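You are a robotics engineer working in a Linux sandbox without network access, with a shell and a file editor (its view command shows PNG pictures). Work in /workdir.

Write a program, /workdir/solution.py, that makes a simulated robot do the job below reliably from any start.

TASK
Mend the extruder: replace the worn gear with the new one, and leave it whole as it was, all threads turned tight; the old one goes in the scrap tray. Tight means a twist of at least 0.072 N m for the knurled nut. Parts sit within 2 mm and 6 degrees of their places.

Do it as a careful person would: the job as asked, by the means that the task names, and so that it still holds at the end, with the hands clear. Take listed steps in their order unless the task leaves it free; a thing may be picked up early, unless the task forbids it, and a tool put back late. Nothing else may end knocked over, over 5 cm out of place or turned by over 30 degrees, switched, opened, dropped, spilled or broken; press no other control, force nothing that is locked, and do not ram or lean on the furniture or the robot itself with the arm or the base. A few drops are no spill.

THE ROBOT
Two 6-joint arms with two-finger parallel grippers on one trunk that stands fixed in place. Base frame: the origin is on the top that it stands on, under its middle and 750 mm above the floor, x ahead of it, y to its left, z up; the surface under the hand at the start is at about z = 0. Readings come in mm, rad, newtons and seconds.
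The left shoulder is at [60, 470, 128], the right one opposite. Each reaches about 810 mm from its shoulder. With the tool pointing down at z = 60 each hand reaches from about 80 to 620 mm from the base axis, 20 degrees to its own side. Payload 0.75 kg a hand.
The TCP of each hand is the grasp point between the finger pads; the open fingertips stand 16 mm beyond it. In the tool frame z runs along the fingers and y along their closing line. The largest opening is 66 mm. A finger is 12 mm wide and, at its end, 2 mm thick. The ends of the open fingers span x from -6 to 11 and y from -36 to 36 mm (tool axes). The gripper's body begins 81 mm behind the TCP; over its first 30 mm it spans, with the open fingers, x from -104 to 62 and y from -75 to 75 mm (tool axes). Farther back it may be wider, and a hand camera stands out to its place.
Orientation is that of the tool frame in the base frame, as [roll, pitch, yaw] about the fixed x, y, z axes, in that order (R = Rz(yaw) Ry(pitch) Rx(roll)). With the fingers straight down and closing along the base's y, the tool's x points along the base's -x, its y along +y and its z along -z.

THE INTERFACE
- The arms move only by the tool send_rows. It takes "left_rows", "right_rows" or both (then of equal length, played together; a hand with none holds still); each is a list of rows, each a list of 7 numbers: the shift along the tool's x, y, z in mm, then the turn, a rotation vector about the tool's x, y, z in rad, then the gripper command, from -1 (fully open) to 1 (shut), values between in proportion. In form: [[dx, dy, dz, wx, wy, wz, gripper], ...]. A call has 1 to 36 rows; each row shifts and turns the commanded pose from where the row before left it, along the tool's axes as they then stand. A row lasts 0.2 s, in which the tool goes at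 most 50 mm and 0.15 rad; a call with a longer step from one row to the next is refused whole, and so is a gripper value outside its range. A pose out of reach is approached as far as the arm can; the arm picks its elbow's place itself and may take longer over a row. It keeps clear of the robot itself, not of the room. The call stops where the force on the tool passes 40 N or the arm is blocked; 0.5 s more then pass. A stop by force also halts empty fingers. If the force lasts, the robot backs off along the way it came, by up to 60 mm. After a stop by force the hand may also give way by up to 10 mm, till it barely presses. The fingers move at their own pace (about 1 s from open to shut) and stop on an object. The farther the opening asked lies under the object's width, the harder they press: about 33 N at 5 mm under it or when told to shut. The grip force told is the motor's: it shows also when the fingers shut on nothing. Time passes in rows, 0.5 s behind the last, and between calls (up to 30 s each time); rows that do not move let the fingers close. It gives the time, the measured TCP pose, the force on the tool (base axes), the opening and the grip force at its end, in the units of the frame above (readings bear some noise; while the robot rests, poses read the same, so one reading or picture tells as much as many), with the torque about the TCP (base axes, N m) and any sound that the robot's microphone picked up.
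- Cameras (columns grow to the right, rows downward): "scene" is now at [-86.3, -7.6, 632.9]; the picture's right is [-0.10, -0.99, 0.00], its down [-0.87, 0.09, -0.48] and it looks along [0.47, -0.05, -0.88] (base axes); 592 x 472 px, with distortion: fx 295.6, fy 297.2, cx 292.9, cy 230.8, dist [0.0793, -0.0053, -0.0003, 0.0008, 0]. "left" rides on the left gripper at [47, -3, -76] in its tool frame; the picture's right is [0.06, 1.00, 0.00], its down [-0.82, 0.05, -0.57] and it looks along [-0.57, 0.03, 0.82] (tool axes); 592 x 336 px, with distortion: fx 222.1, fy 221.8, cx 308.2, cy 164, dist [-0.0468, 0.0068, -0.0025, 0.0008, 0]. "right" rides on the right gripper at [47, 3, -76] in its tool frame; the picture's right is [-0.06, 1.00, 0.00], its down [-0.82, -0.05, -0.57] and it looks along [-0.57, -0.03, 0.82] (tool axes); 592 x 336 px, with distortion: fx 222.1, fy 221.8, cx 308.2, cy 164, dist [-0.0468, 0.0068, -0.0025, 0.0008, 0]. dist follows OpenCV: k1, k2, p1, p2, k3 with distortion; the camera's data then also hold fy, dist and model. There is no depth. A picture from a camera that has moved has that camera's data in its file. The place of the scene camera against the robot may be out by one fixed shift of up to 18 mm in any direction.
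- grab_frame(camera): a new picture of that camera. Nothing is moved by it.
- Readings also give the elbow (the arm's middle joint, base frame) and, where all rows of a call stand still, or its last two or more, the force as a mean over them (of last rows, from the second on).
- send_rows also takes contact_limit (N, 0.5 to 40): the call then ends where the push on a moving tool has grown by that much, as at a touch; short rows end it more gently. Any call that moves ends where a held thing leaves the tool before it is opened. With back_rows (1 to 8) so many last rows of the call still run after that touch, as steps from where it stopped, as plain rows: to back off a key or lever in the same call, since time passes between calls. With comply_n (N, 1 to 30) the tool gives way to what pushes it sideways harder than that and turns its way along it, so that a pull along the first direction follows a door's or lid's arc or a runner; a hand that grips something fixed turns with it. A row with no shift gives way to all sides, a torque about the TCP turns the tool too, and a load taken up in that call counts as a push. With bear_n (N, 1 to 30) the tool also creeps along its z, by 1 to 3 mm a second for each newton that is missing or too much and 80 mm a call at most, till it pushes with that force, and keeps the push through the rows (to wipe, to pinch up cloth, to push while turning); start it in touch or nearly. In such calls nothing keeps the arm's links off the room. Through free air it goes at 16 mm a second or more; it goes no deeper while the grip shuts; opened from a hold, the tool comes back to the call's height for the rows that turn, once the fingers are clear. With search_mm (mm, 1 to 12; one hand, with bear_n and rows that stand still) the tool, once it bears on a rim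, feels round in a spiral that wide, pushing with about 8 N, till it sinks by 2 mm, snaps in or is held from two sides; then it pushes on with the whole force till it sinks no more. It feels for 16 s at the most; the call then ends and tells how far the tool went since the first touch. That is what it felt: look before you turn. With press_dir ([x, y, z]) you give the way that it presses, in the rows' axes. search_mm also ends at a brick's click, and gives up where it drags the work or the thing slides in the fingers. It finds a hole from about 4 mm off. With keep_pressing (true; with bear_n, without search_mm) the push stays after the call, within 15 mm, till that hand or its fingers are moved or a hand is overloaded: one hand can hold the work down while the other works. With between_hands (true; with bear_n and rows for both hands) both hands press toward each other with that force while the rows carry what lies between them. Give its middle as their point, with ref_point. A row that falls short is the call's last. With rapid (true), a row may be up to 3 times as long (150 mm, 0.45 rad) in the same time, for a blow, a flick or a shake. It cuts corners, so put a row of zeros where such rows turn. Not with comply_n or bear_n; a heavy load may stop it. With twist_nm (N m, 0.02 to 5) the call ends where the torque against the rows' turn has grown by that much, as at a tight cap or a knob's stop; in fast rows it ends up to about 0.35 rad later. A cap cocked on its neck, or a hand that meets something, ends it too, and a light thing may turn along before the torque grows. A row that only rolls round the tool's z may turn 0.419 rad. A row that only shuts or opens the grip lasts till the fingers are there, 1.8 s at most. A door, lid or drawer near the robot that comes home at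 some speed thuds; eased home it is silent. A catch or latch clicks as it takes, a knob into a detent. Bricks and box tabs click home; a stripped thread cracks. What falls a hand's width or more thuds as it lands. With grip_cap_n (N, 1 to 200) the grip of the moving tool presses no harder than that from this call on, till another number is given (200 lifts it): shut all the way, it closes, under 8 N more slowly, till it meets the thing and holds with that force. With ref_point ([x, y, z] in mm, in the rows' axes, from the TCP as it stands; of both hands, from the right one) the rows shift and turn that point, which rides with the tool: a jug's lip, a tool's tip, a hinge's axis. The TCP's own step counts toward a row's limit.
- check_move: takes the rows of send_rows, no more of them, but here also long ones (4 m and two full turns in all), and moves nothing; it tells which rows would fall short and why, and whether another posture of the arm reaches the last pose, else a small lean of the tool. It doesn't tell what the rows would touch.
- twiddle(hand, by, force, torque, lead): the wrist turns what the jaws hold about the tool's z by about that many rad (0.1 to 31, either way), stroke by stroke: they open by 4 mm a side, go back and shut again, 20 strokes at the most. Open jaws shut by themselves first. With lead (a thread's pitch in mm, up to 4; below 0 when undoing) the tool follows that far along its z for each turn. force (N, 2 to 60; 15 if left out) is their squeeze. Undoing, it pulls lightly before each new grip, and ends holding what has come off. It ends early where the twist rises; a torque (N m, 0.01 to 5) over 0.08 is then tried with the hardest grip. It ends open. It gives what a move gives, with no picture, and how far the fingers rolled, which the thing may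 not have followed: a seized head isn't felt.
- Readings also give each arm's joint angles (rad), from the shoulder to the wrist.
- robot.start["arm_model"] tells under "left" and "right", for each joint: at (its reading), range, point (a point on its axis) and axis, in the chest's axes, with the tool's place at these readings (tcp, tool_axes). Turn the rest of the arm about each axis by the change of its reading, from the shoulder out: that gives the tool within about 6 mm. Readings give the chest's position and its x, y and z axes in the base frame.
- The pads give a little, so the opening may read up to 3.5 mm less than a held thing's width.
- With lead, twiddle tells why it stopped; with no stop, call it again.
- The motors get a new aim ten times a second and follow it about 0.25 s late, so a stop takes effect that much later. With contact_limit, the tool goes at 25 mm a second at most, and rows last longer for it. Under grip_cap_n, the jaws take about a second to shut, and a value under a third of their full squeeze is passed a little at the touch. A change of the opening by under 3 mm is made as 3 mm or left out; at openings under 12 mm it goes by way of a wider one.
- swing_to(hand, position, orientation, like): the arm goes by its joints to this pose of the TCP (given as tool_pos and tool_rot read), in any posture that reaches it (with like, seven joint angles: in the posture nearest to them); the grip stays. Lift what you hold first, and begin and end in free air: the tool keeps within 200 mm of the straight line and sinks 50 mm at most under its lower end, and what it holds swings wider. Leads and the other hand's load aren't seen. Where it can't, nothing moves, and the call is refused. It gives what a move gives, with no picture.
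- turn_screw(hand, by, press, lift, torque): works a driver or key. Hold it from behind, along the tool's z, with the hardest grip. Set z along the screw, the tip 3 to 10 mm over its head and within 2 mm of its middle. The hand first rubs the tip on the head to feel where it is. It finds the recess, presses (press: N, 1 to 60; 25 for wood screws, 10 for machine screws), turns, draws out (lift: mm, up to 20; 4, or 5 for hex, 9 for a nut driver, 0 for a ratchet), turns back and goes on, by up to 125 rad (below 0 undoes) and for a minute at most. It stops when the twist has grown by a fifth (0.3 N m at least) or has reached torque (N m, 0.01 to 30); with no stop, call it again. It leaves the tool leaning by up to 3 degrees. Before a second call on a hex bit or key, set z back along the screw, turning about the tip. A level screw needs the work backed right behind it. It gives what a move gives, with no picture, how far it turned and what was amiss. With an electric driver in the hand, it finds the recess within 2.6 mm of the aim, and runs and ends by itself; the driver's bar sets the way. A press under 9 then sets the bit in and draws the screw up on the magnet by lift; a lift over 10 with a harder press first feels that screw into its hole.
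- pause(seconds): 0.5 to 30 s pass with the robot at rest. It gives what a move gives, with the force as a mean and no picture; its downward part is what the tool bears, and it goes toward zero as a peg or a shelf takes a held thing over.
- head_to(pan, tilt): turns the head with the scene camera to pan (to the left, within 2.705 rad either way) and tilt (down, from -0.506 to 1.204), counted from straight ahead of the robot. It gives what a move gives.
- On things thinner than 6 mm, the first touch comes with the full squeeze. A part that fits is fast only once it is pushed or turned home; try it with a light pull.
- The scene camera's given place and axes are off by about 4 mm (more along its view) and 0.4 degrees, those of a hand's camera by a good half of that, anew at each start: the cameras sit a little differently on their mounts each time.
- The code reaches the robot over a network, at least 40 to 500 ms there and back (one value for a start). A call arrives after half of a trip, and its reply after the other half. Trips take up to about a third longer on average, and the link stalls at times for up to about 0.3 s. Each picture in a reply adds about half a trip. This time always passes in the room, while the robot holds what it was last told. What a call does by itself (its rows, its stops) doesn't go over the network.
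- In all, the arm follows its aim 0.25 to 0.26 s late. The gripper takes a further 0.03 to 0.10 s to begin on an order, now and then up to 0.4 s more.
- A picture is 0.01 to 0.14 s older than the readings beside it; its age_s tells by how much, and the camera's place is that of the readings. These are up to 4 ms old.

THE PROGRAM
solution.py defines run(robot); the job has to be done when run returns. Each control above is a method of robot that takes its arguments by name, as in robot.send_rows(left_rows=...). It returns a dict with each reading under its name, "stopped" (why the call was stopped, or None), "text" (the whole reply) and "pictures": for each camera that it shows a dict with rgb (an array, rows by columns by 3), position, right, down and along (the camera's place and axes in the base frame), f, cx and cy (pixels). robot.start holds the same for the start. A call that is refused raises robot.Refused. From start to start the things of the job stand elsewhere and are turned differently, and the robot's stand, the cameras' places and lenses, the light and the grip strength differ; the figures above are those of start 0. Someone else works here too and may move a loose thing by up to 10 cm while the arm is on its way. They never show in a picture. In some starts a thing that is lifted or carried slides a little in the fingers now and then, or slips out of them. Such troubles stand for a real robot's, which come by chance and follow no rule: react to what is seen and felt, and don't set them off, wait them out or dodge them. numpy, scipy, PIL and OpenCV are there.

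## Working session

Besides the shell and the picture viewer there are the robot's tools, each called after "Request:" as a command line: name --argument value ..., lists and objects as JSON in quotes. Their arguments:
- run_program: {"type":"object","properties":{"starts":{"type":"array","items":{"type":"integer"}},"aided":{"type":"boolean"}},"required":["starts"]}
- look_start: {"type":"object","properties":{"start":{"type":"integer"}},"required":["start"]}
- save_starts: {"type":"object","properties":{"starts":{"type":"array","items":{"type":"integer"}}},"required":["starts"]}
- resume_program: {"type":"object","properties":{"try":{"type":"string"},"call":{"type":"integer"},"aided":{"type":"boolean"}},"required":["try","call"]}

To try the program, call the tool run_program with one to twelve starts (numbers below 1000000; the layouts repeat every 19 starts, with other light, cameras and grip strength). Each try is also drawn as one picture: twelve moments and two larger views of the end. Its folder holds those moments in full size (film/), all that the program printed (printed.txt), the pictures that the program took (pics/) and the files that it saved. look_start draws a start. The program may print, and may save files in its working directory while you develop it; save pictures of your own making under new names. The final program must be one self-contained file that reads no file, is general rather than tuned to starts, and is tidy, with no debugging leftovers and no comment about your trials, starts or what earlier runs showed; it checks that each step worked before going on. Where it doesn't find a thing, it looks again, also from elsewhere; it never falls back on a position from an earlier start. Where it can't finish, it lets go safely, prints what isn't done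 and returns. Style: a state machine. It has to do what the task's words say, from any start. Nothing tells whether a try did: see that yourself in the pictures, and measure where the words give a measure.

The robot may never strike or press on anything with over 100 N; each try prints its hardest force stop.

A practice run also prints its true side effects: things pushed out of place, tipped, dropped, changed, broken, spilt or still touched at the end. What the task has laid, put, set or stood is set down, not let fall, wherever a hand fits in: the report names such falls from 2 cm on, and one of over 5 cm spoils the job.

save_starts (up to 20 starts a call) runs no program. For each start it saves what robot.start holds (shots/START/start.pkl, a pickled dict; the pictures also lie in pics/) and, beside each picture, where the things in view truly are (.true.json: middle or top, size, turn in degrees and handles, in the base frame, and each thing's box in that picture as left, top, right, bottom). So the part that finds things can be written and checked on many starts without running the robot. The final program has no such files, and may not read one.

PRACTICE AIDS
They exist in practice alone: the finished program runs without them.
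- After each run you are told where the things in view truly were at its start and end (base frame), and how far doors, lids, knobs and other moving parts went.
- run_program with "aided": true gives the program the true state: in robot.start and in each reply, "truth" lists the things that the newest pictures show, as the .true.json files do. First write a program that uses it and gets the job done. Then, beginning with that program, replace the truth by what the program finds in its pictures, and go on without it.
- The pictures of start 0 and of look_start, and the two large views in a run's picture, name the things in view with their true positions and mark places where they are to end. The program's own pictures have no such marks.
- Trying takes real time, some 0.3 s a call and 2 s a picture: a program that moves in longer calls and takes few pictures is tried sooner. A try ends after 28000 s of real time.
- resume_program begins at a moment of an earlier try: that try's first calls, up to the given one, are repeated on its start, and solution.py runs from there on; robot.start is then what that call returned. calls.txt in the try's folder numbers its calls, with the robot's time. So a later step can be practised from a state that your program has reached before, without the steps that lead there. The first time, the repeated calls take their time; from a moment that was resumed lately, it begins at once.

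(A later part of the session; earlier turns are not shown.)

Request:
run_program --starts '[100,101,102,103,104,105,106,107,108,109,110,111]' --aided false

```text
start 100: the program ran to its end; ended at 1286 s after 900 calls; force stops 0; side effects: none; picture: runs/046_start100/film.png
truly, at the start (base frame, mm): extruder middle [210.0, -201.0, 46.0], turned -134.0 degrees; extruder cover middle [210.0, -201.0, 77.0], turned -134.0 degrees; new gear middle [227.0, 23.0, 13.0], turned -97.0 degrees; knurled nut middle [210.0, -179.0, 89.0], turned -134.0 degrees; knurled nut middle [211.0, -223.0, 89.0], turned -134.0 degrees; scrap top [232.0, 138.0, 4.0], turned -90.0 degrees; leaflet middle [376.0, -215.0, 169.0], turned -90.0 degrees; soldering iron middle [325.0, -440.0, 39.0], turned -90.0 degrees; cell charger test button middle [330.0, 440.0, 25.0], slid to -0.0 (shut 0.0, open 3.0); cell charger middle [400.0, 440.0, 17.0], turned -90.0 degrees; bench power supply volts dial middle [399.0, 272.0, 75.0], turned to 0.0 degrees (shut 0.0, open 180.0); iron rest middle [300.0, -440.0, 24.0], turned -90.0 degrees; soldering iron cord middle [306.0, -378.0, 6.0]; bench power supply power switch middle [403.0, 290.0, 28.0], turned to -7.0 degrees (shut -7.0, open 7.0); tip cleaner middle [440.0, -550.0, 20.0], turned -90.0 degrees; rough bracket middle [220.0, 520.0, 21.0], turned -90.0 degrees
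truly, at the end (base frame, mm): extruder middle [213.0, -203.0, 46.0], turned -120.0 degrees; extruder cover middle [213.0, -203.0, 77.0], turned -120.0 degrees; knurled nut middle [207.0, -182.0, 89.0], turned -178.0 degrees; knurled nut middle [218.0, -225.0, 89.0], turned -140.0 degrees; worn gear middle [218.0, 153.0, 13.0], turned 132.0 degrees; scrap top [232.0, 138.0, 4.0], turned -90.0 degrees; battery cell middle [220.0, 325.0, 9.0], turned 0.0 degrees; battery cell middle [210.0, 290.0, 9.0], turned 0.0 degrees; soldering iron middle [325.0, -440.0, 39.0], turned -90.0 degrees; pasted board middle [225.0, 400.0, 6.0], turned -86.0 degrees; leaflet middle [376.0, -215.0, 169.0], turned -90.0 degrees; soldering iron cord middle [306.0, -378.0, 6.0]; test fan middle [319.0, 240.0, 42.0], turned to 0.0 degrees (shut 0.0, open 360.0); iron rest middle [300.0, -440.0, 24.0], turned -90.0 degrees; cell charger test button middle [330.0, 440.0, 25.0], slid to -0.0 (shut 0.0, open 3.0); bench power supply volts dial middle [399.0, 272.0, 75.0], turned to 0.0 degrees (shut 0.0, open 180.0)
truly, parts that move: cell charger test button slides from 0 (shut) to 3 (open) mm: -0 at the start, -0 to -0 on the way, -0 at the end; bench power supply volts dial turns from 0 (shut) to 180 (open) degrees: 0 at the start, 0 to 0 on the way, 0 at the end; bench power supply power switch turns from -7 (shut) to 7 (open) degrees: -7 at the start, -7 to -7 on the way, -7 at the end; test fan turns from 0 (shut) to 360 (open) degrees: 0 at the start, 0 to 0 on the way, 0 at the end; bench power supply output button slides from 0 (shut) to 3 (open) mm: -0 at the start, -0 to -0 on the way, -0 at the end; insert press knob slides from 0 (shut) to 75 (open) mm: -0 at the start, -0 to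 -0 on the way, -0 at the end
Trouble in scrap_gear: the worn gear is not where it was

start 101: the program ran to its end; ended at 1337 s after 897 calls; force stops 0; side effects: none; picture: runs/046_start101/film.png
truly, at the start (base frame, mm): extruder middle [95.0, -159.0, 46.0], turned -140.0 degrees; extruder cover middle [95.0, -159.0, 77.0], turned -140.0 degrees; new gear middle [234.0, 55.0, 13.0], turned -95.0 degrees; knurled nut middle [97.0, -137.0, 89.0], turned -140.0 degrees; knurled nut middle [93.0, -181.0, 89.0], turned -140.0 degrees; scrap top [181.0, 197.0, 4.0], turned -109.0 degrees; leaflet middle [376.0, -215.0, 169.0], turned -90.0 degrees; soldering iron middle [325.0, -440.0, 39.0], turned -90.0 degrees; cell charger test button middle [330.0, 440.0, 25.0], slid to -0.0 (shut 0.0, open 3.0); cell charger middle [400.0, 440.0, 17.0], turned -90.0 degrees; bench power supply volts dial middle [399.0, 272.0, 75.0], turned to 0.0 degrees (shut 0.0, open 180.0); iron rest middle [300.0, -440.0, 24.0], turned -90.0 degrees; soldering iron cord middle [306.0, -378.0, 6.0]; reflow hot plate start button middle [252.0, 575.0, 28.0], slid to -0.0 (shut 0.0, open 3.0); bench power supply power switch middle [403.0, 290.0, 28.0], turned to -7.0 degrees (shut -7.0, open 7.0); tip cleaner middle [440.0, -550.0, 20.0], turned -90.0 degrees
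truly, at the end (base frame, mm): extruder middle [94.0, -162.0, 46.0], turned -141.0 degrees; extruder cover middle [94.0, -162.0, 78.0], turned -139.0 degrees; new gear middle [94.0, -162.0, 63.0], turned -150.0 degrees; knurled nut middle [96.0, -140.0, 89.0], turned 67.0 degrees; knurled nut middle [92.0, -184.0, 89.0], turned -165.0 degrees; worn gear middle [181.0, 196.0, 13.0], turned 4.0 degrees; scrap top [181.0, 197.0, 4.0], turned -109.0 degrees; battery cell middle [220.0, 325.0, 9.0], turned 0.0 degrees; battery cell middle [210.0, 290.0, 9.0], turned 0.0 degrees; pasted board middle [225.0, 400.0, 6.0], turned -86.0 degrees; soldering iron middle [325.0, -440.0, 39.0], turned -90.0 degrees; leaflet middle [376.0, -215.0, 169.0], turned -90.0 degrees; soldering iron cord middle [306.0, -378.0, 6.0]; test fan middle [319.0, 240.0, 42.0], turned to 0.0 degrees (shut 0.0, open 360.0); iron rest middle [300.0, -440.0, 24.0], turned -90.0 degrees; scrap tray middle [181.0, 197.0, 10.0], turned -109.0 degrees
truly, parts that move: cell charger test button slides from 0 (shut) to 3 (open) mm: -0 at the start, -0 to -0 on the way, -0 at the end; bench power supply volts dial turns from 0 (shut) to 180 (open) degrees: 0 at the start, 0 to 0 on the way, 0 at the end; reflow hot plate start button slides from 0 (shut) to 3 (open) mm: -0 at the start, -0 to -0 on the way, -0 at the end; bench power supply power switch turns from -7 (shut) to 7 (open) degrees: -7 at the start, -7 to -7 on the way, -7 at the end; test fan turns from 0 (shut) to 360 (open) degrees: 0 at the start, 0 to 0 on the way, 0 at the end; bench power supply output button slides from 0 (shut) to 3 (open) mm: -0 at the start, -0 to -0 on the way, -0 at the end; insert press knob slides from 0 (shut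) to 75 (open) mm: -0 at the start, -0 to -0 on the way, -0 at the end; fume extractor power switch turns from -7 (shut) to 7 (open) degrees: -7 at the start, -7 to -7 on the way, -7 at the end
Trouble in fit_gear: the new gear is not upright in the fingers

start 102: the program ran to its end; ended at 1264 s after 866 calls; force stops 0; side effects: none; picture: runs/046_start102/film.png
truly, at the start (base frame, mm): extruder middle [146.0, -182.0, 46.0], turned -36.0 degrees; extruder cover middle [146.0, -182.0, 77.0], turned -36.0 degrees; new gear middle [210.0, 41.0, 13.0], turned -102.0 degrees; knurled nut middle [124.0, -185.0, 89.0], turned -36.0 degrees; knurled nut middle [168.0, -178.0, 89.0], turned -36.0 degrees; scrap top [223.0, 176.0, 4.0], turned -85.0 degrees; leaflet middle [376.0, -215.0, 169.0], turned -90.0 degrees; cell charger test button middle [330.0, 440.0, 25.0], slid to -0.0 (shut 0.0, open 3.0); cell charger middle [400.0, 440.0, 17.0], turned -90.0 degrees; soldering iron middle [325.0, -440.0, 39.0], turned -90.0 degrees; bench power supply volts dial middle [399.0, 272.0, 75.0], turned to 0.0 degrees (shut 0.0, open 180.0); soldering iron cord middle [306.0, -378.0, 6.0]; bench power supply power switch middle [403.0, 290.0, 28.0], turned to -7.0 degrees (shut -7.0, open 7.0); iron rest middle [300.0, -440.0, 24.0], turned -90.0 degrees; rough bracket middle [220.0, 520.0, 21.0], turned -90.0 degrees; bench power supply output button middle [405.0, 198.0, 85.0], slid to -0.0 (shut 0.0, open 3.0)
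truly, at the end (base frame, mm): extruder middle [140.0, -181.0, 46.0], turned -22.0 degrees; extruder cover middle [140.0, -181.0, 77.0], turned -22.0 degrees; knurled nut middle [120.0, -190.0, 89.0], turned -51.0 degrees; knurled nut middle [160.0, -173.0, 89.0], turned -109.0 degrees; worn gear middle [224.0, 177.0, 13.0], turned -70.0 degrees; scrap top [223.0, 176.0, 4.0], turned -85.0 degrees; battery cell middle [220.0, 325.0, 9.0], turned 0.0 degrees; battery cell middle [210.0, 290.0, 9.0], turned 0.0 degrees; pasted board middle [225.0, 400.0, 6.0], turned -86.0 degrees; soldering iron middle [325.0, -440.0, 39.0], turned -90.0 degrees; test fan middle [319.0, 240.0, 42.0], turned to 0.0 degrees (shut 0.0, open 360.0); soldering iron cord middle [306.0, -378.0, 6.0]; leaflet middle [376.0, -215.0, 169.0], turned -90.0 degrees; iron rest middle [300.0, -440.0, 24.0], turned -90.0 degrees; cell charger test button middle [330.0, 440.0, 25.0], slid to -0.0 (shut 0.0, open 3.0); bench power supply volts dial middle [399.0, 272.0, 75.0], turned to 0.0 degrees (shut 0.0, open 180.0)
truly, parts that move: cell charger test button slides from 0 (shut) to 3 (open) mm: -0 at the start, -0 to -0 on the way, -0 at the end; bench power supply volts dial turns from 0 (shut) to 180 (open) degrees: 0 at the start, 0 to 0 on the way, 0 at the end; bench power supply power switch turns from -7 (shut) to 7 (open) degrees: -7 at the start, -7 to -7 on the way, -7 at the end; bench power supply output button slides from 0 (shut) to 3 (open) mm: -0 at the start, -0 to -0 on the way, -0 at the end; test fan turns from 0 (shut) to 360 (open) degrees: 0 at the start, 0 to 0 on the way, 0 at the end; insert press knob slides from 0 (shut) to 75 (open) mm: -0 at the start, -0 to -0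 on the way, -0 at the end

start 103: the program ran to its end; ended at 1680 s after 901 calls; force stops 0; side effects: none; picture: runs/046_start103/film.png
truly, at the start (base frame, mm): extruder middle [197.0, -157.0, 46.0], turned -124.0 degrees; extruder cover middle [197.0, -157.0, 77.0], turned -124.0 degrees; new gear middle [228.0, 132.0, 13.0], turned -85.0 degrees; knurled nut middle [193.0, -135.0, 89.0], turned -124.0 degrees; knurled nut middle [201.0, -178.0, 89.0], turned -124.0 degrees; scrap top [199.0, 257.0, 4.0], turned -59.0 degrees; insert press knob middle [416.0, 130.0, 230.0], slid to -0.0 (shut 0.0, open 75.0); leaflet middle [376.0, -115.0, 169.0], turned -90.0 degrees; soldering iron middle [325.0, -340.0, 39.0], turned -90.0 degrees; soldering station power switch middle [457.0, -322.0, 68.0], turned to -7.0 degrees (shut -7.0, open 7.0); spares tray middle [233.0, 77.0, 5.0], turned -85.0 degrees; iron rest middle [300.0, -340.0, 24.0], turned -90.0 degrees; tip cleaner middle [440.0, -450.0, 20.0], turned -90.0 degrees; soldering iron cord middle [306.0, -278.0, 6.0]; usb stick middle [300.0, -620.0, 53.0], turned -90.0 degrees; bench power supply output button middle [405.0, 298.0, 85.0], slid to -0.0 (shut 0.0, open 3.0)
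truly, at the end (base frame, mm): extruder middle [188.0, -162.0, 46.0], turned -117.0 degrees; extruder cover middle [188.0, -162.0, 77.0], turned -117.0 degrees; knurled nut middle [181.0, -141.0, 89.0], turned -145.0 degrees; knurled nut middle [195.0, -183.0, 89.0], turned -154.0 degrees; worn gear middle [198.0, 258.0, 13.0], turned -115.0 degrees; scrap top [199.0, 257.0, 4.0], turned -59.0 degrees; soldering iron middle [325.0, -340.0, 39.0], turned -90.0 degrees; battery cell middle [210.0, 390.0, 9.0], turned 0.0 degrees; test fan middle [319.0, 340.0, 42.0], turned to 0.0 degrees (shut 0.0, open 360.0); battery cell middle [220.0, 425.0, 9.0], turned 0.0 degrees; scrap tray middle [199.0, 257.0, 10.0], turned -59.0 degrees; iron rest middle [300.0, -340.0, 24.0], turned -90.0 degrees; soldering iron cord middle [306.0, -278.0, 6.0]; bench power supply volts dial middle [399.0, 372.0, 75.0], turned to 0.0 degrees (shut 0.0, open 180.0); bench power supply output button middle [405.0, 298.0, 85.0], slid to -0.0 (shut 0.0, open 3.0); pasted board middle [225.0, 500.0, 6.0], turned -86.0 degrees
truly, parts that move: insert press knob slides from 0 (shut) to 75 (open) mm: -0 at the start, -0 to -0 on the way, -0 at the end; soldering station power switch turns from -7 (shut) to 7 (open) degrees: -7 at the start, -7 to -7 on the way, -7 at the end; bench power supply output button slides from 0 (shut) to 3 (open) mm: -0 at the start, -0 to -0 on the way, -0 at the end; test fan turns from 0 (shut) to 360 (open) degrees: 0 at the start, 0 to 0 on the way, 0 at the end; bench power supply volts dial turns from 0 (shut) to 180 (open) degrees: 0 at the start, 0 to 0 on the way, 0 at the end; bench power supply power switch turns from -7 (shut) to 7 (open) degrees: -7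 at the start, -7 to -7 on the way, -7 at the end; heat insert press power switch turns from -7 (shut) to 7 (open) degrees: -7 at the start, -7 to -7 on the way, -7 at the end

start 104: the program ran to its end; ended at 1643 s after 1065 calls; force stops 0; side effects: none; picture: runs/046_start104/film.png
truly, at the start (base frame, mm): extruder middle [83.0, -139.0, 46.0], turned -95.0 degrees; extruder cover middle [83.0, -139.0, 77.0], turned -95.0 degrees; new gear middle [202.0, 48.0, 13.0], turned -92.0 degrees; knurled nut middle [69.0, -123.0, 89.0], turned -95.0 degrees; knurled nut middle [97.0, -156.0, 89.0], turned -95.0 degrees; scrap top [221.0, 174.0, 4.0], turned -69.0 degrees; cell charger test button middle [330.0, 440.0, 25.0], slid to -0.0 (shut 0.0, open 3.0); cell charger middle [400.0, 440.0, 17.0], turned -90.0 degrees; bench power supply volts dial middle [399.0, 272.0, 75.0], turned to 0.0 degrees (shut 0.0, open 180.0); reflow hot plate start button middle [252.0, 575.0, 28.0], slid to -0.0 (shut 0.0, open 3.0); bench power supply power switch middle [403.0, 290.0, 28.0], turned to -7.0 degrees (shut -7.0, open 7.0); rough bracket middle [220.0, 520.0, 21.0], turned -90.0 degrees; leaflet middle [376.0, -215.0, 169.0], turned -90.0 degrees; pasted board middle [225.0, 400.0, 6.0], turned -86.0 degrees; soldering iron middle [325.0, -440.0, 39.0], turned -90.0 degrees; test fan middle [319.0, 240.0, 42.0], turned to 0.0 degrees (shut 0.0, open 360.0)
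truly, at the end (base frame, mm): extruder middle [78.0, -145.0, 46.0], turned -101.0 degrees; extruder cover middle [78.0, -145.0, 77.0], turned -100.0 degrees; new gear middle [78.0, -145.0, 63.0], turned -36.0 degrees; knurled nut middle [66.0, -127.0, 89.0], turned -73.0 degrees; knurled nut middle [91.0, -163.0, 89.0], turned -65.0 degrees; worn gear middle [221.0, 173.0, 13.0], turned 24.0 degrees; scrap top [222.0, 173.0, 4.0], turned -69.0 degrees; battery cell middle [220.0, 325.0, 9.0], turned 0.0 degrees; battery cell middle [210.0, 290.0, 9.0], turned 0.0 degrees; soldering iron middle [325.0, -440.0, 39.0], turned -90.0 degrees; pasted board middle [225.0, 400.0, 6.0], turned -86.0 degrees; leaflet middle [376.0, -215.0, 169.0], turned -90.0 degrees; soldering iron cord middle [306.0, -378.0, 6.0]; test fan middle [319.0, 240.0, 42.0], turned to 0.0 degrees (shut 0.0, open 360.0); iron rest middle [300.0, -440.0, 24.0], turned -90.0 degrees; cell charger test button middle [330.0, 440.0, 25.0], slid to -0.0 (shut 0.0, open 3.0)
truly, parts that move: cell charger test button slides from 0 (shut) to 3 (open) mm: -0 at the start, -0 to -0 on the way, -0 at the end; bench power supply volts dial turns from 0 (shut) to 180 (open) degrees: 0 at the start, 0 to 0 on the way, 0 at the end; reflow hot plate start button slides from 0 (shut) to 3 (open) mm: -0 at the start, -0 to -0 on the way, -0 at the end; bench power supply power switch turns from -7 (shut) to 7 (open) degrees: -7 at the start, -7 to -7 on the way, -7 at the end; test fan turns from 0 (shut) to 360 (open) degrees: 0 at the start, 0 to 0 on the way, 0 at the end; bench power supply output button slides from 0 (shut) to 3 (open) mm: -0 at the start, -0 to -0 on the way, -0 at the end; insert press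 knob slides from 0 (shut) to 75 (open) mm: -0 at the start, -0 to -0 on the way, -0 at the end; fume extractor power switch turns from -7 (shut) to 7 (open) degrees: -7 at the start, -7 to -7 on the way, -7 at the end

start 105: the program ran to its end; ended at 1218 s after 875 calls; force stops 0; side effects: none; picture: runs/046_start105/film.png
truly, at the start (base frame, mm): extruder middle [201.0, -214.0, 46.0], turned -81.0 degrees; extruder cover middle [201.0, -214.0, 77.0], turned -81.0 degrees; new gear middle [211.0, 63.0, 13.0], turned -79.0 degrees; knurled nut middle [183.0, -201.0, 89.0], turned -81.0 degrees; knurled nut middle [219.0, -227.0, 89.0], turned -81.0 degrees; scrap top [210.0, 229.0, 4.0], turned -98.0 degrees; bench power supply volts dial middle [399.0, 322.0, 75.0], turned to 0.0 degrees (shut 0.0, open 180.0); soldering iron middle [325.0, -390.0, 39.0], turned -90.0 degrees; cell charger test button middle [330.0, 490.0, 25.0], slid to -0.0 (shut 0.0, open 3.0); cell charger middle [400.0, 490.0, 17.0], turned -90.0 degrees; soldering station power switch middle [457.0, -372.0, 68.0], turned to -7.0 degrees (shut -7.0, open 7.0); iron rest middle [300.0, -390.0, 24.0], turned -90.0 degrees; bench power supply power switch middle [403.0, 340.0, 28.0], turned to -7.0 degrees (shut -7.0, open 7.0); leaflet middle [376.0, -165.0, 169.0], turned -90.0 degrees; bench power supply output button middle [405.0, 248.0, 85.0], slid to -0.0 (shut 0.0, open 3.0); soldering iron cord middle [306.0, -328.0, 6.0]
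truly, at the end (base frame, mm): extruder middle [207.0, -220.0, 46.0], turned -81.0 degrees; extruder cover middle [207.0, -220.0, 77.0], turned -80.0 degrees; knurled nut middle [190.0, -207.0, 89.0], turned 32.0 degrees; knurled nut middle [225.0, -233.0, 89.0], turned -55.0 degrees; worn gear middle [210.0, 228.0, 13.0], turned -145.0 degrees; scrap top [210.0, 229.0, 4.0], turned -98.0 degrees; soldering iron middle [325.0, -390.0, 39.0], turned -90.0 degrees; battery cell middle [210.0, 340.0, 9.0], turned 0.0 degrees; battery cell middle [220.0, 375.0, 9.0], turned 0.0 degrees; test fan middle [319.0, 290.0, 42.0], turned to 0.0 degrees (shut 0.0, open 360.0); soldering iron cord middle [306.0, -328.0, 6.0]; iron rest middle [300.0, -390.0, 24.0], turned -90.0 degrees; scrap tray middle [210.0, 229.0, 10.0], turned -98.0 degrees; pasted board middle [225.0, 450.0, 6.0], turned -86.0 degrees; leaflet middle [376.0, -165.0, 169.0], turned -90.0 degrees; bench power supply volts dial middle [399.0, 322.0, 75.0], turned to 0.0 degrees (shut 0.0, open 180.0)
truly, parts that move: bench power supply volts dial turns from 0 (shut) to 180 (open) degrees: 0 at the start, 0 to 0 on the way, 0 at the end; cell charger test button slides from 0 (shut) to 3 (open) mm: -0 at the start, -0 to -0 on the way, -0 at the end; soldering station power switch turns from -7 (shut) to 7 (open) degrees: -7 at the start, -7 to -7 on the way, -7 at the end; bench power supply power switch turns from -7 (shut) to 7 (open) degrees: -7 at the start, -7 to -7 on the way, -7 at the end; bench power supply output button slides from 0 (shut) to 3 (open) mm: -0 at the start, -0 to -0 on the way, -0 at the end; test fan turns from 0 (shut) to 360 (open) degrees: 0 at the start, 0 to 0 on the way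, 0 at the end; reflow hot plate start button slides from 0 (shut) to 3 (open) mm: -0 at the start, -0 to -0 on the way, -0 at the end; insert press knob slides from 0 (shut) to 75 (open) mm: -0 at the start, -0 to -0 on the way, -0 at the end

start 106: the program ran to its end; ended at 1348 s after 865 calls; force stops 0; side effects: none; picture: runs/046_start106/film.png
truly, at the start (base frame, mm): extruder middle [149.0, -182.0, 46.0], turned -64.0 degrees; extruder cover middle [149.0, -182.0, 77.0], turned -64.0 degrees; new gear middle [221.0, 47.0, 13.0], turned -88.0 degrees; knurled nut middle [128.0, -175.0, 89.0], turned -64.0 degrees; knurled nut middle [170.0, -189.0, 89.0], turned -64.0 degrees; scrap top [187.0, 200.0, 4.0], turned -100.0 degrees; cell charger test button middle [330.0, 440.0, 25.0], slid to -0.0 (shut 0.0, open 3.0); cell charger middle [400.0, 440.0, 17.0], turned -90.0 degrees; leaflet middle [376.0, -215.0, 169.0], turned -90.0 degrees; bench power supply volts dial middle [399.0, 272.0, 75.0], turned to 0.0 degrees (shut 0.0, open 180.0); reflow hot plate start button middle [252.0, 575.0, 28.0], slid to -0.0 (shut 0.0, open 3.0); bench power supply power switch middle [403.0, 290.0, 28.0], turned to -7.0 degrees (shut -7.0, open 7.0); rough bracket middle [220.0, 520.0, 21.0], turned -90.0 degrees; pasted board middle [225.0, 400.0, 6.0], turned -86.0 degrees; soldering iron middle [325.0, -440.0, 39.0], turned -90.0 degrees; test fan middle [319.0, 240.0, 42.0], turned to 0.0 degrees (shut 0.0, open 360.0)
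truly, at the end (base frame, mm): extruder middle [150.0, -182.0, 46.0], turned -65.0 degrees; extruder cover middle [150.0, -182.0, 78.0], turned -64.0 degrees; knurled nut middle [130.0, -174.0, 89.0], turned 111.0 degrees; knurled nut middle [171.0, -189.0, 89.0], turned 24.0 degrees; worn gear middle [187.0, 200.0, 13.0], turned -150.0 degrees; scrap top [188.0, 200.0, 4.0], turned -100.0 degrees; battery cell middle [220.0, 325.0, 9.0], turned 0.0 degrees; battery cell middle [210.0, 290.0, 9.0], turned 0.0 degrees; pasted board middle [225.0, 400.0, 6.0], turned -86.0 degrees; soldering iron middle [325.0, -440.0, 39.0], turned -90.0 degrees; leaflet middle [376.0, -215.0, 169.0], turned -90.0 degrees; soldering iron cord middle [306.0, -378.0, 6.0]; test fan middle [319.0, 240.0, 42.0], turned to 0.0 degrees (shut 0.0, open 360.0); iron rest middle [300.0, -440.0, 24.0], turned -90.0 degrees; scrap tray middle [188.0, 200.0, 10.0], turned -100.0 degrees; cell charger test button middle [330.0, 440.0, 25.0], slid to -0.0 (shut 0.0, open 3.0)
truly, parts that move: cell charger test button slides from 0 (shut) to 3 (open) mm: -0 at the start, -0 to -0 on the way, -0 at the end; bench power supply volts dial turns from 0 (shut) to 180 (open) degrees: 0 at the start, 0 to 0 on the way, 0 at the end; reflow hot plate start button slides from 0 (shut) to 3 (open) mm: -0 at the start, -0 to -0 on the way, -0 at the end; bench power supply power switch turns from -7 (shut) to 7 (open) degrees: -7 at the start, -7 to -7 on the way, -7 at the end; test fan turns from 0 (shut) to 360 (open) degrees: 0 at the start, 0 to 0 on the way, 0 at the end; bench power supply output button slides from 0 (shut) to 3 (open) mm: -0 at the start, -0 to -0 on the way, -0 at the end; insert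 press knob slides from 0 (shut) to 75 (open) mm: -0 at the start, -0 to -0 on the way, -0 at the end

start 107: the program ran to its end; ended at 1294 s after 854 calls; force stops 0; side effects: none; picture: runs/046_start107/film.png
truly, at the start (base frame, mm): extruder middle [213.0, -246.0, 46.0], turned -101.0 degrees; extruder cover middle [213.0, -246.0, 77.0], turned -101.0 degrees; new gear middle [227.0, 34.0, 13.0], turned -120.0 degrees; knurled nut middle [201.0, -228.0, 89.0], turned -101.0 degrees; knurled nut middle [225.0, -264.0, 89.0], turned -101.0 degrees; scrap top [204.0, 192.0, 4.0], turned -59.0 degrees; cell charger test button middle [330.0, 440.0, 25.0], slid to -0.0 (shut 0.0, open 3.0); cell charger middle [400.0, 440.0, 17.0], turned -90.0 degrees; bench power supply volts dial middle [399.0, 272.0, 75.0], turned to 0.0 degrees (shut 0.0, open 180.0); bench power supply power switch middle [403.0, 290.0, 28.0], turned to -7.0 degrees (shut -7.0, open 7.0); rough bracket middle [220.0, 520.0, 21.0], turned -90.0 degrees; pasted board middle [225.0, 400.0, 6.0], turned -86.0 degrees; leaflet middle [376.0, -215.0, 169.0], turned -90.0 degrees; test fan middle [319.0, 240.0, 42.0], turned to 0.0 degrees (shut 0.0, open 360.0); bench power supply output button middle [405.0, 198.0, 85.0], slid to -0.0 (shut 0.0, open 3.0); battery cell middle [220.0, 325.0, 9.0], turned 0.0 degrees
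truly, at the end (base frame, mm): extruder middle [215.0, -250.0, 46.0], turned -109.0 degrees; extruder cover middle [215.0, -250.0, 77.0], turned -109.0 degrees; knurled nut middle [205.0, -231.0, 89.0], turned -174.0 degrees; knurled nut middle [224.0, -270.0, 89.0], turned -121.0 degrees; worn gear middle [203.0, 192.0, 13.0], turned -145.0 degrees; scrap top [204.0, 192.0, 4.0], turned -59.0 degrees; battery cell middle [220.0, 325.0, 9.0], turned 0.0 degrees; battery cell middle [210.0, 290.0, 9.0], turned 0.0 degrees; pasted board middle [225.0, 400.0, 6.0], turned -86.0 degrees; soldering iron middle [325.0, -440.0, 39.0], turned -90.0 degrees; leaflet middle [376.0, -215.0, 169.0], turned -90.0 degrees; soldering iron cord middle [306.0, -378.0, 6.0]; test fan middle [319.0, 240.0, 42.0], turned to 0.0 degrees (shut 0.0, open 360.0); iron rest middle [300.0, -440.0, 24.0], turned -90.0 degrees; scrap tray middle [204.0, 192.0, 10.0], turned -59.0 degrees; bench power supply volts dial middle [399.0, 272.0, 75.0], turned to 0.0 degrees (shut 0.0, open 180.0)
truly, parts that move: cell charger test button slides from 0 (shut) to 3 (open) mm: -0 at the start, -0 to -0 on the way, -0 at the end; bench power supply volts dial turns from 0 (shut) to 180 (open) degrees: 0 at the start, 0 to 0 on the way, 0 at the end; bench power supply power switch turns from -7 (shut) to 7 (open) degrees: -7 at the start, -7 to -7 on the way, -7 at the end; test fan turns from 0 (shut) to 360 (open) degrees: 0 at the start, 0 to 0 on the way, 0 at the end; bench power supply output button slides from 0 (shut) to 3 (open) mm: -0 at the start, -0 to -0 on the way, -0 at the end; insert press knob slides from 0 (shut) to 75 (open) mm: -0 at the start, -0 to -0 on the way, -0 at the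 end

start 108: the program ran to its end; ended at 1240 s after 836 calls; force stops 0; side effects: none; picture: runs/046_start108/film.png
truly, at the start (base frame, mm): extruder middle [73.0, -197.0, 46.0], turned -86.0 degrees; extruder cover middle [73.0, -197.0, 77.0], turned -86.0 degrees; new gear middle [209.0, 26.0, 13.0], turned -98.0 degrees; knurled nut middle [56.0, -183.0, 89.0], turned -86.0 degrees; knurled nut middle [89.0, -212.0, 89.0], turned -86.0 degrees; scrap top [236.0, 191.0, 4.0], turned -101.0 degrees; cell charger test button middle [330.0, 440.0, 25.0], slid to -0.0 (shut 0.0, open 3.0); cell charger middle [400.0, 440.0, 17.0], turned -90.0 degrees; leaflet middle [376.0, -215.0, 169.0], turned -90.0 degrees; bench power supply volts dial middle [399.0, 272.0, 75.0], turned to 0.0 degrees (shut 0.0, open 180.0); reflow hot plate start button middle [252.0, 575.0, 28.0], slid to -0.0 (shut 0.0, open 3.0); bench power supply power switch middle [403.0, 290.0, 28.0], turned to -7.0 degrees (shut -7.0, open 7.0); rough bracket middle [220.0, 520.0, 21.0], turned -90.0 degrees; pasted board middle [225.0, 400.0, 6.0], turned -86.0 degrees; test fan middle [319.0, 240.0, 42.0], turned to 0.0 degrees (shut 0.0, open 360.0); bench power supply output button middle [405.0, 198.0, 85.0], slid to -0.0 (shut 0.0, open 3.0)
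truly, at the end (base frame, mm): extruder middle [79.0, -196.0, 46.0], turned -85.0 degrees; extruder cover middle [79.0, -196.0, 78.0], turned -84.0 degrees; new gear middle [79.0, -196.0, 63.0], turned -86.0 degrees; knurled nut middle [62.0, -182.0, 89.0], turned 3.0 degrees; knurled nut middle [96.0, -210.0, 89.0], turned 49.0 degrees; worn gear middle [218.0, 178.0, 13.0], turned 139.0 degrees; scrap top [236.0, 191.0, 4.0], turned -101.0 degrees; battery cell middle [220.0, 325.0, 9.0], turned 0.0 degrees; battery cell middle [210.0, 290.0, 9.0], turned 0.0 degrees; pasted board middle [225.0, 400.0, 6.0], turned -86.0 degrees; soldering iron middle [325.0, -440.0, 39.0], turned -90.0 degrees; leaflet middle [376.0, -215.0, 169.0], turned -90.0 degrees; soldering iron cord middle [306.0, -378.0, 6.0]; test fan middle [319.0, 240.0, 42.0], turned to 0.0 degrees (shut 0.0, open 360.0); iron rest middle [300.0, -440.0, 24.0], turned -90.0 degrees; cell charger test button middle [330.0, 440.0, 25.0], slid to -0.0 (shut 0.0, open 3.0)
truly, parts that move: cell charger test button slides from 0 (shut) to 3 (open) mm: -0 at the start, -0 to -0 on the way, -0 at the end; bench power supply volts dial turns from 0 (shut) to 180 (open) degrees: 0 at the start, 0 to 0 on the way, 0 at the end; reflow hot plate start button slides from 0 (shut) to 3 (open) mm: -0 at the start, -0 to -0 on the way, -0 at the end; bench power supply power switch turns from -7 (shut) to 7 (open) degrees: -7 at the start, -7 to -7 on the way, -7 at the end; test fan turns from 0 (shut) to 360 (open) degrees: 0 at the start, 0 to 0 on the way, 0 at the end; bench power supply output button slides from 0 (shut) to 3 (open) mm: -0 at the start, -0 to -0 on the way, -0 at the end; insert press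 knob slides from 0 (shut) to 75 (open) mm: -0 at the start, -0 to -0 on the way, -0 at the end; fume extractor power switch turns from -7 (shut) to 7 (open) degrees: -7 at the start, -7 to -7 on the way, -7 at the end

start 109: the program ran to its end; ended at 1462 s after 851 calls; force stops 0; side effects: none; picture: runs/046_start109/film.png
truly, at the start (base frame, mm): extruder middle [160.0, -192.0, 46.0], turned -142.0 degrees; extruder cover middle [160.0, -192.0, 77.0], turned -142.0 degrees; new gear middle [198.0, 60.0, 13.0], turned -90.0 degrees; knurled nut middle [162.0, -171.0, 89.0], turned -142.0 degrees; knurled nut middle [157.0, -214.0, 89.0], turned -142.0 degrees; scrap top [202.0, 206.0, 4.0], turned -103.0 degrees; leaflet middle [376.0, -215.0, 169.0], turned -90.0 degrees; cell charger test button middle [330.0, 440.0, 25.0], slid to -0.0 (shut 0.0, open 3.0); cell charger middle [400.0, 440.0, 17.0], turned -90.0 degrees; soldering iron middle [325.0, -440.0, 39.0], turned -90.0 degrees; soldering iron cord middle [306.0, -378.0, 6.0]; bench power supply volts dial middle [399.0, 272.0, 75.0], turned to 0.0 degrees (shut 0.0, open 180.0); iron rest middle [300.0, -440.0, 24.0], turned -90.0 degrees; reflow hot plate start button middle [252.0, 575.0, 28.0], slid to -0.0 (shut 0.0, open 3.0); bench power supply power switch middle [403.0, 290.0, 28.0], turned to -7.0 degrees (shut -7.0, open 7.0); rough bracket middle [220.0, 520.0, 21.0], turned -90.0 degrees
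truly, at the end (base frame, mm): extruder middle [158.0, -195.0, 46.0], turned -150.0 degrees; extruder cover middle [158.0, -195.0, 77.0], turned -150.0 degrees; knurled nut middle [164.0, -174.0, 89.0], turned -101.0 degrees; knurled nut middle [153.0, -216.0, 89.0], turned -165.0 degrees; worn gear middle [202.0, 204.0, 13.0], turned -163.0 degrees; scrap top [203.0, 206.0, 4.0], turned -103.0 degrees; battery cell middle [220.0, 325.0, 9.0], turned 0.0 degrees; battery cell middle [210.0, 290.0, 9.0], turned 0.0 degrees; soldering iron middle [325.0, -440.0, 39.0], turned -90.0 degrees; pasted board middle [225.0, 400.0, 6.0], turned -86.0 degrees; leaflet middle [376.0, -215.0, 169.0], turned -90.0 degrees; soldering iron cord middle [306.0, -378.0, 6.0]; test fan middle [319.0, 240.0, 42.0], turned to 0.0 degrees (shut 0.0, open 360.0); scrap tray middle [203.0, 206.0, 10.0], turned -103.0 degrees; iron rest middle [300.0, -440.0, 24.0], turned -90.0 degrees; bench power supply volts dial middle [399.0, 272.0, 75.0], turned to 0.0 degrees (shut 0.0, open 180.0)
truly, parts that move: cell charger test button slides from 0 (shut) to 3 (open) mm: -0 at the start, -0 to -0 on the way, -0 at the end; bench power supply volts dial turns from 0 (shut) to 180 (open) degrees: 0 at the start, 0 to 0 on the way, 0 at the end; reflow hot plate start button slides from 0 (shut) to 3 (open) mm: -0 at the start, -0 to -0 on the way, -0 at the end; bench power supply power switch turns from -7 (shut) to 7 (open) degrees: -7 at the start, -7 to -7 on the way, -7 at the end; test fan turns from 0 (shut) to 360 (open) degrees: 0 at the start, 0 to 0 on the way, 0 at the end; bench power supply output button slides from 0 (shut) to 3 (open) mm: -0 at the start, -0 to -0 on the way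, -0 at the end; insert press knob slides from 0 (shut) to 75 (open) mm: -0 at the start, -0 to -0 on the way, -0 at the end

start 110: the program ran to its end; ended at 1711 s after 1155 calls; force stops 0; side effects: none; picture: runs/046_start110/film.png
truly, at the start (base frame, mm): extruder middle [235.0, -186.0, 46.0], turned -93.0 degrees; extruder cover middle [235.0, -186.0, 77.0], turned -93.0 degrees; new gear middle [223.0, 41.0, 13.0], turned -91.0 degrees; knurled nut middle [221.0, -170.0, 89.0], turned -93.0 degrees; knurled nut middle [250.0, -203.0, 89.0], turned -93.0 degrees; scrap top [195.0, 192.0, 4.0], turned -88.0 degrees; leaflet middle [376.0, -215.0, 169.0], turned -90.0 degrees; soldering iron middle [325.0, -440.0, 39.0], turned -90.0 degrees; cell charger test button middle [330.0, 440.0, 25.0], slid to -0.0 (shut 0.0, open 3.0); cell charger middle [400.0, 440.0, 17.0], turned -90.0 degrees; soldering iron cord middle [306.0, -378.0, 6.0]; bench power supply volts dial middle [399.0, 272.0, 75.0], turned to 0.0 degrees (shut 0.0, open 180.0); iron rest middle [300.0, -440.0, 24.0], turned -90.0 degrees; reflow hot plate start button middle [252.0, 575.0, 28.0], slid to -0.0 (shut 0.0, open 3.0); bench power supply power switch middle [403.0, 290.0, 28.0], turned to -7.0 degrees (shut -7.0, open 7.0); rough bracket middle [220.0, 520.0, 21.0], turned -90.0 degrees
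truly, at the end (base frame, mm): extruder middle [235.0, -204.0, 46.0], turned -92.0 degrees; extruder cover middle [235.0, -204.0, 77.0], turned -92.0 degrees; knurled nut middle [220.0, -188.0, 89.0], turned -138.0 degrees; knurled nut middle [250.0, -220.0, 89.0], turned 122.0 degrees; worn gear middle [196.0, 193.0, 13.0], turned 139.0 degrees; scrap top [195.0, 191.0, 4.0], turned -88.0 degrees; battery cell middle [220.0, 325.0, 9.0], turned 0.0 degrees; battery cell middle [210.0, 290.0, 9.0], turned 0.0 degrees; pasted board middle [225.0, 400.0, 6.0], turned -86.0 degrees; soldering iron middle [325.0, -440.0, 39.0], turned -90.0 degrees; leaflet middle [376.0, -215.0, 169.0], turned -90.0 degrees; soldering iron cord middle [306.0, -378.0, 6.0]; test fan middle [319.0, 240.0, 42.0], turned to 0.0 degrees (shut 0.0, open 360.0); iron rest middle [300.0, -440.0, 24.0], turned -90.0 degrees; scrap tray middle [195.0, 191.0, 10.0], turned -88.0 degrees; cell charger test button middle [330.0, 440.0, 25.0], slid to -0.0 (shut 0.0, open 3.0)
truly, parts that move: cell charger test button slides from 0 (shut) to 3 (open) mm: -0 at the start, -0 to -0 on the way, -0 at the end; bench power supply volts dial turns from 0 (shut) to 180 (open) degrees: 0 at the start, 0 to 0 on the way, 0 at the end; reflow hot plate start button slides from 0 (shut) to 3 (open) mm: -0 at the start, -0 to -0 on the way, -0 at the end; bench power supply power switch turns from -7 (shut) to 7 (open) degrees: -7 at the start, -7 to -7 on the way, -7 at the end; test fan turns from 0 (shut) to 360 (open) degrees: 0 at the start, 0 to 0 on the way, 0 at the end; bench power supply output button slides from 0 (shut) to 3 (open) mm: -0 at the start, -0 to -0 on the way, -0 at the end; insert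 press knob slides from 0 (shut) to 75 (open) mm: -0 at the start, -0 to -0 on the way, -0 at the end; fume extractor power switch turns from -7 (shut) to 7 (open) degrees: -7 at the start, -7 to -7 on the way, -7 at the end
Trouble in search: the new gear is nowhere to be seen

start 111: the program ran to its end; ended at 1342 s after 845 calls; force stops 0; side effects: none; picture: runs/046_start111/film.png
truly, at the start (base frame, mm): extruder middle [190.0, -201.0, 46.0], turned -139.0 degrees; extruder cover middle [190.0, -201.0, 77.0], turned -139.0 degrees; new gear middle [227.0, 46.0, 13.0], turned -86.0 degrees; knurled nut middle [191.0, -179.0, 89.0], turned -139.0 degrees; knurled nut middle [188.0, -222.0, 89.0], turned -139.0 degrees; scrap top [207.0, 175.0, 4.0], turned -79.0 degrees; cell charger test button middle [330.0, 440.0, 25.0], slid to -0.0 (shut 0.0, open 3.0); cell charger middle [400.0, 440.0, 17.0], turned -90.0 degrees; leaflet middle [376.0, -215.0, 169.0], turned -90.0 degrees; bench power supply volts dial middle [399.0, 272.0, 75.0], turned to 0.0 degrees (shut 0.0, open 180.0); reflow hot plate start button middle [252.0, 575.0, 28.0], slid to -0.0 (shut 0.0, open 3.0); bench power supply power switch middle [403.0, 290.0, 28.0], turned to -7.0 degrees (shut -7.0, open 7.0); rough bracket middle [220.0, 520.0, 21.0], turned -90.0 degrees; pasted board middle [225.0, 400.0, 6.0], turned -86.0 degrees; test fan middle [319.0, 240.0, 42.0], turned to 0.0 degrees (shut 0.0, open 360.0); bench power supply output button middle [405.0, 198.0, 85.0], slid to -0.0 (shut 0.0, open 3.0)
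truly, at the end (base frame, mm): extruder middle [186.0, -204.0, 46.0], turned -138.0 degrees; extruder cover middle [186.0, -204.0, 77.0], turned -138.0 degrees; knurled nut middle [187.0, -182.0, 89.0], turned -40.0 degrees; knurled nut middle [185.0, -226.0, 89.0], turned -65.0 degrees; worn gear middle [206.0, 174.0, 13.0], turned -147.0 degrees; scrap top [207.0, 175.0, 4.0], turned -79.0 degrees; battery cell middle [220.0, 325.0, 9.0], turned 0.0 degrees; battery cell middle [210.0, 290.0, 9.0], turned 0.0 degrees; soldering iron middle [325.0, -440.0, 39.0], turned -90.0 degrees; pasted board middle [225.0, 400.0, 6.0], turned -86.0 degrees; leaflet middle [376.0, -215.0, 169.0], turned -90.0 degrees; test fan middle [319.0, 240.0, 42.0], turned to 0.0 degrees (shut 0.0, open 360.0); soldering iron cord middle [306.0, -378.0, 6.0]; iron rest middle [300.0, -440.0, 24.0], turned -90.0 degrees; bench power supply volts dial middle [399.0, 272.0, 75.0], turned to 0.0 degrees (shut 0.0, open 180.0); scrap tray middle [207.0, 175.0, 10.0], turned -79.0 degrees
truly, parts that move: cell charger test button slides from 0 (shut) to 3 (open) mm: -0 at the start, -0 to -0 on the way, -0 at the end; bench power supply volts dial turns from 0 (shut) to 180 (open) degrees: 0 at the start, 0 to 0 on the way, 0 at the end; reflow hot plate start button slides from 0 (shut) to 3 (open) mm: -0 at the start, -0 to -0 on the way, -0 at the end; bench power supply power switch turns from -7 (shut) to 7 (open) degrees: -7 at the start, -7 to -7 on the way, -7 at the end; test fan turns from 0 (shut) to 360 (open) degrees: 0 at the start, 0 to 0 on the way, 0 at the end; bench power supply output button slides from 0 (shut) to 3 (open) mm: -0 at the start, -0 to -0 on the way, -0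 at the end; insert press knob slides from 0 (shut) to 75 (open) mm: -0 at the start, -0 to -0 on the way, -0 at the end
```

```bash
cd /workdir; cp solution.py tmp/solution_046.py; for d in runs/046_*; do echo "$d: $(cat $d/printed.txt | tr '\n' '|' | cut -c1-200)"; done; ls runs/046_start110 runs/046_start110/film; ls runs/046_start110/pics | wc -l; ls runs/046_start110/pics | head; head -20 runs/046_start110/calls.txt | cut -c1-250
```

```text
runs/046_start100: Trouble in scrap_gear: the worn gear is not where it was|
runs/046_start101: Trouble in fit_gear: the new gear is not upright in the fingers|
runs/046_start102: 
runs/046_start103: 
runs/046_start104: 
runs/046_start105: 
runs/046_start106: 
runs/046_start107: 
runs/046_start108: 
runs/046_start109: 
runs/046_start110: Trouble in search: the new gear is nowhere to be seen|
runs/046_start111: 
runs/046_start110:
calls.txt
film
film.png
pics
printed.txt
solution.py

runs/046_start110/film:
00_0s.png
01_44s.png
02_106s.png
03_174s.png
04_273s.png
05_494s.png
06_595s.png
07_782s.png
08_964s.png
09_1186s.png
10_1619s.png
11_1711s.png
292
000_left.json
000_left.png
000_right.json
000_right.png
000_scene.json
000_scene.png
006_scene.json
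006_scene.png
007_scene.json
007_scene.png
1 1.0 s send_rows
2 3.5 s send_rows
3 5.5 s send_rows
4 10.4 s send_rows
5 10.6 s grab_frame
6 12.0 s grab_frame
7 14.4 s send_rows
8 15.6 s pause
9 15.8 s grab_frame
10 18.4 s send_rows
11 19.6 s pause
12 19.7 s grab_frame
13 22.6 s send_rows
14 23.8 s pause
15 24.0 s grab_frame
16 26.8 s send_rows
17 28.0 s pause
18 28.2 s grab_frame
19 31.0 s send_rows
20 32.2 s pause
```

View /workdir/runs/046_start110/film.png

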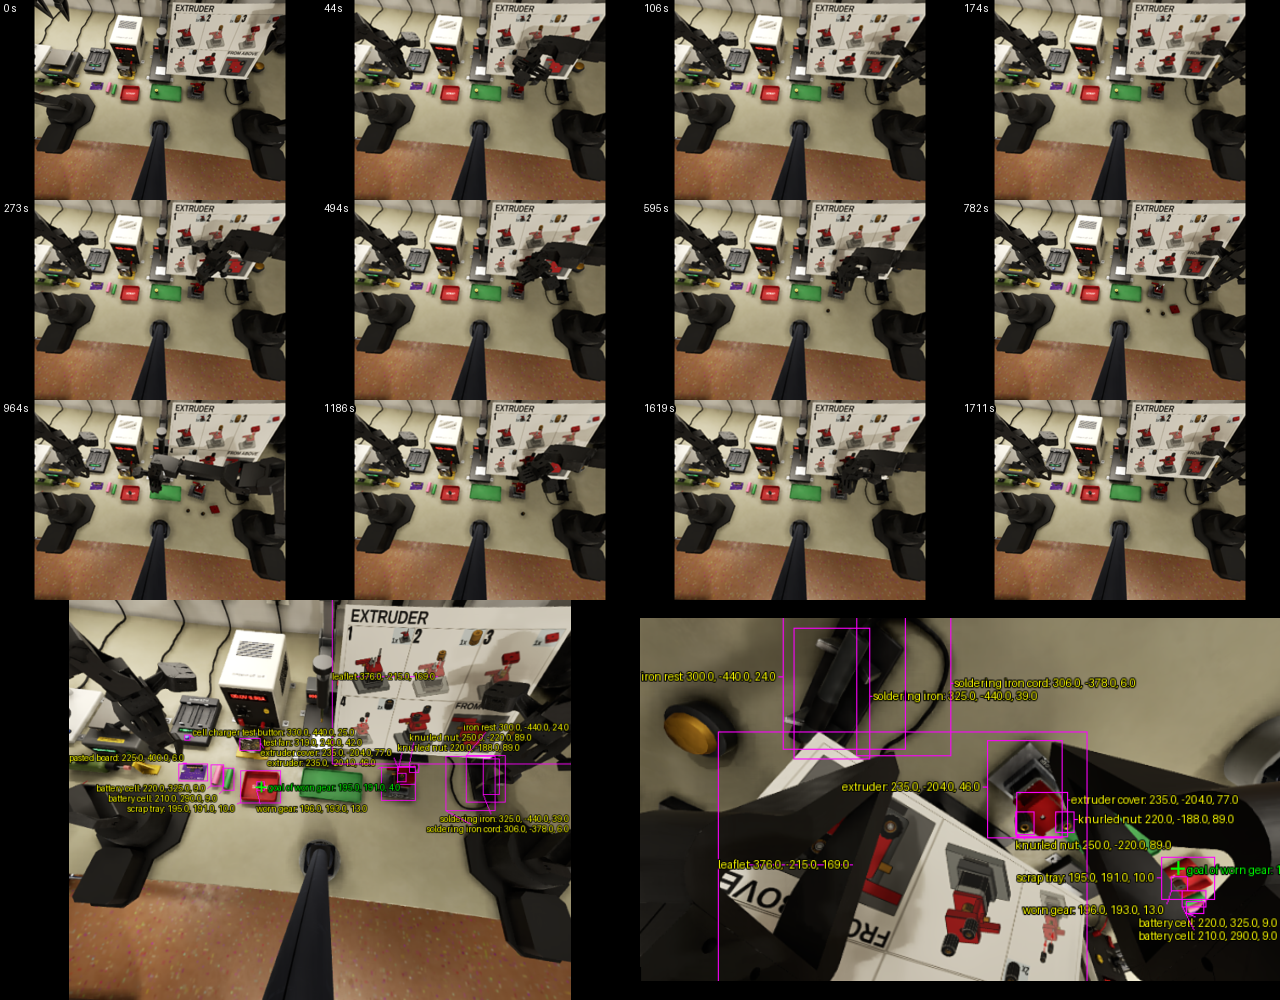

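```bash
cd /workdir/runs/046_start110/pics; ls *.png | sed -n 18,40p | tr '\n' ' '; cat 0[56][0-9]_right.json | head -c 900; cd /workdir/tmp; cat > pv.py <<'E'
# contact sheet of a run's own pictures: RUN cols scale names...
import sys,cv2,numpy as np,glob
run=sys.argv[1];n=int(sys.argv[2]);k=float(sys.argv[3]);ims=[]
for a in sys.argv[4:]:
    f=glob.glob(f'/workdir/runs/{run}/pics/{int(a):03d}_*.png')[0];im=cv2.imread(f)[:336]
    im=cv2.resize(im,None,fx=k,fy=k,interpolation=cv2.INTER_AREA if k<1 else cv2.INTER_CUBIC);cv2.putText(im,f.split('/')[-1][:-4],(4,14),0,.5,(0,255,255),1,cv2.LINE_AA);ims.append(im)
while len(ims)%n:ims.append(ims[0]*0)
cv2.imwrite('a.png',np.vstack([np.hstack(ims[i:i+n]) for i in range(0,len(ims),n)]))
E
```

```text
053_left.png 057_left.png 061_left.png 064_left.png 068_left.png 073_scene.png 077_right.png 082_left.png 087_right.png 091_right.png 094_right.png 098_right.png 1000_right.png 1010_right.png 101_right.png 1024_right.png 1035_right.png 1044_right.png 1054_right.png 105_right.png 1067_right.png 1083_right.png 108_right.png cat: '0[56][0-9]_right.json': No such file or directory
```

```bash
cd /workdir/runs/046_start110/pics; ls *.png | sort -n | sed -n 20,60p | tr '\n' ' '; cd /workdir/tmp; python pv.py 046_start110 2 1 77 82 87 91
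```

```text
061_left.png 064_left.png 068_left.png 073_scene.png 077_right.png 082_left.png 087_right.png 091_right.png 094_right.png 098_right.png 101_right.png 105_right.png 108_right.png 112_right.png 115_right.png 119_right.png 122_right.png 126_right.png 131_left.png 134_left.png 139_right.png 142_right.png 147_left.png 152_right.png 155_right.png 160_left.png 163_left.png 167_left.png 170_left.png 173_left.png 177_left.png 180_left.png 183_left.png 186_left.png 190_left.png 193_left.png 196_left.png 200_left.png 211_right.png 215_scene.png 218_right.png 
```

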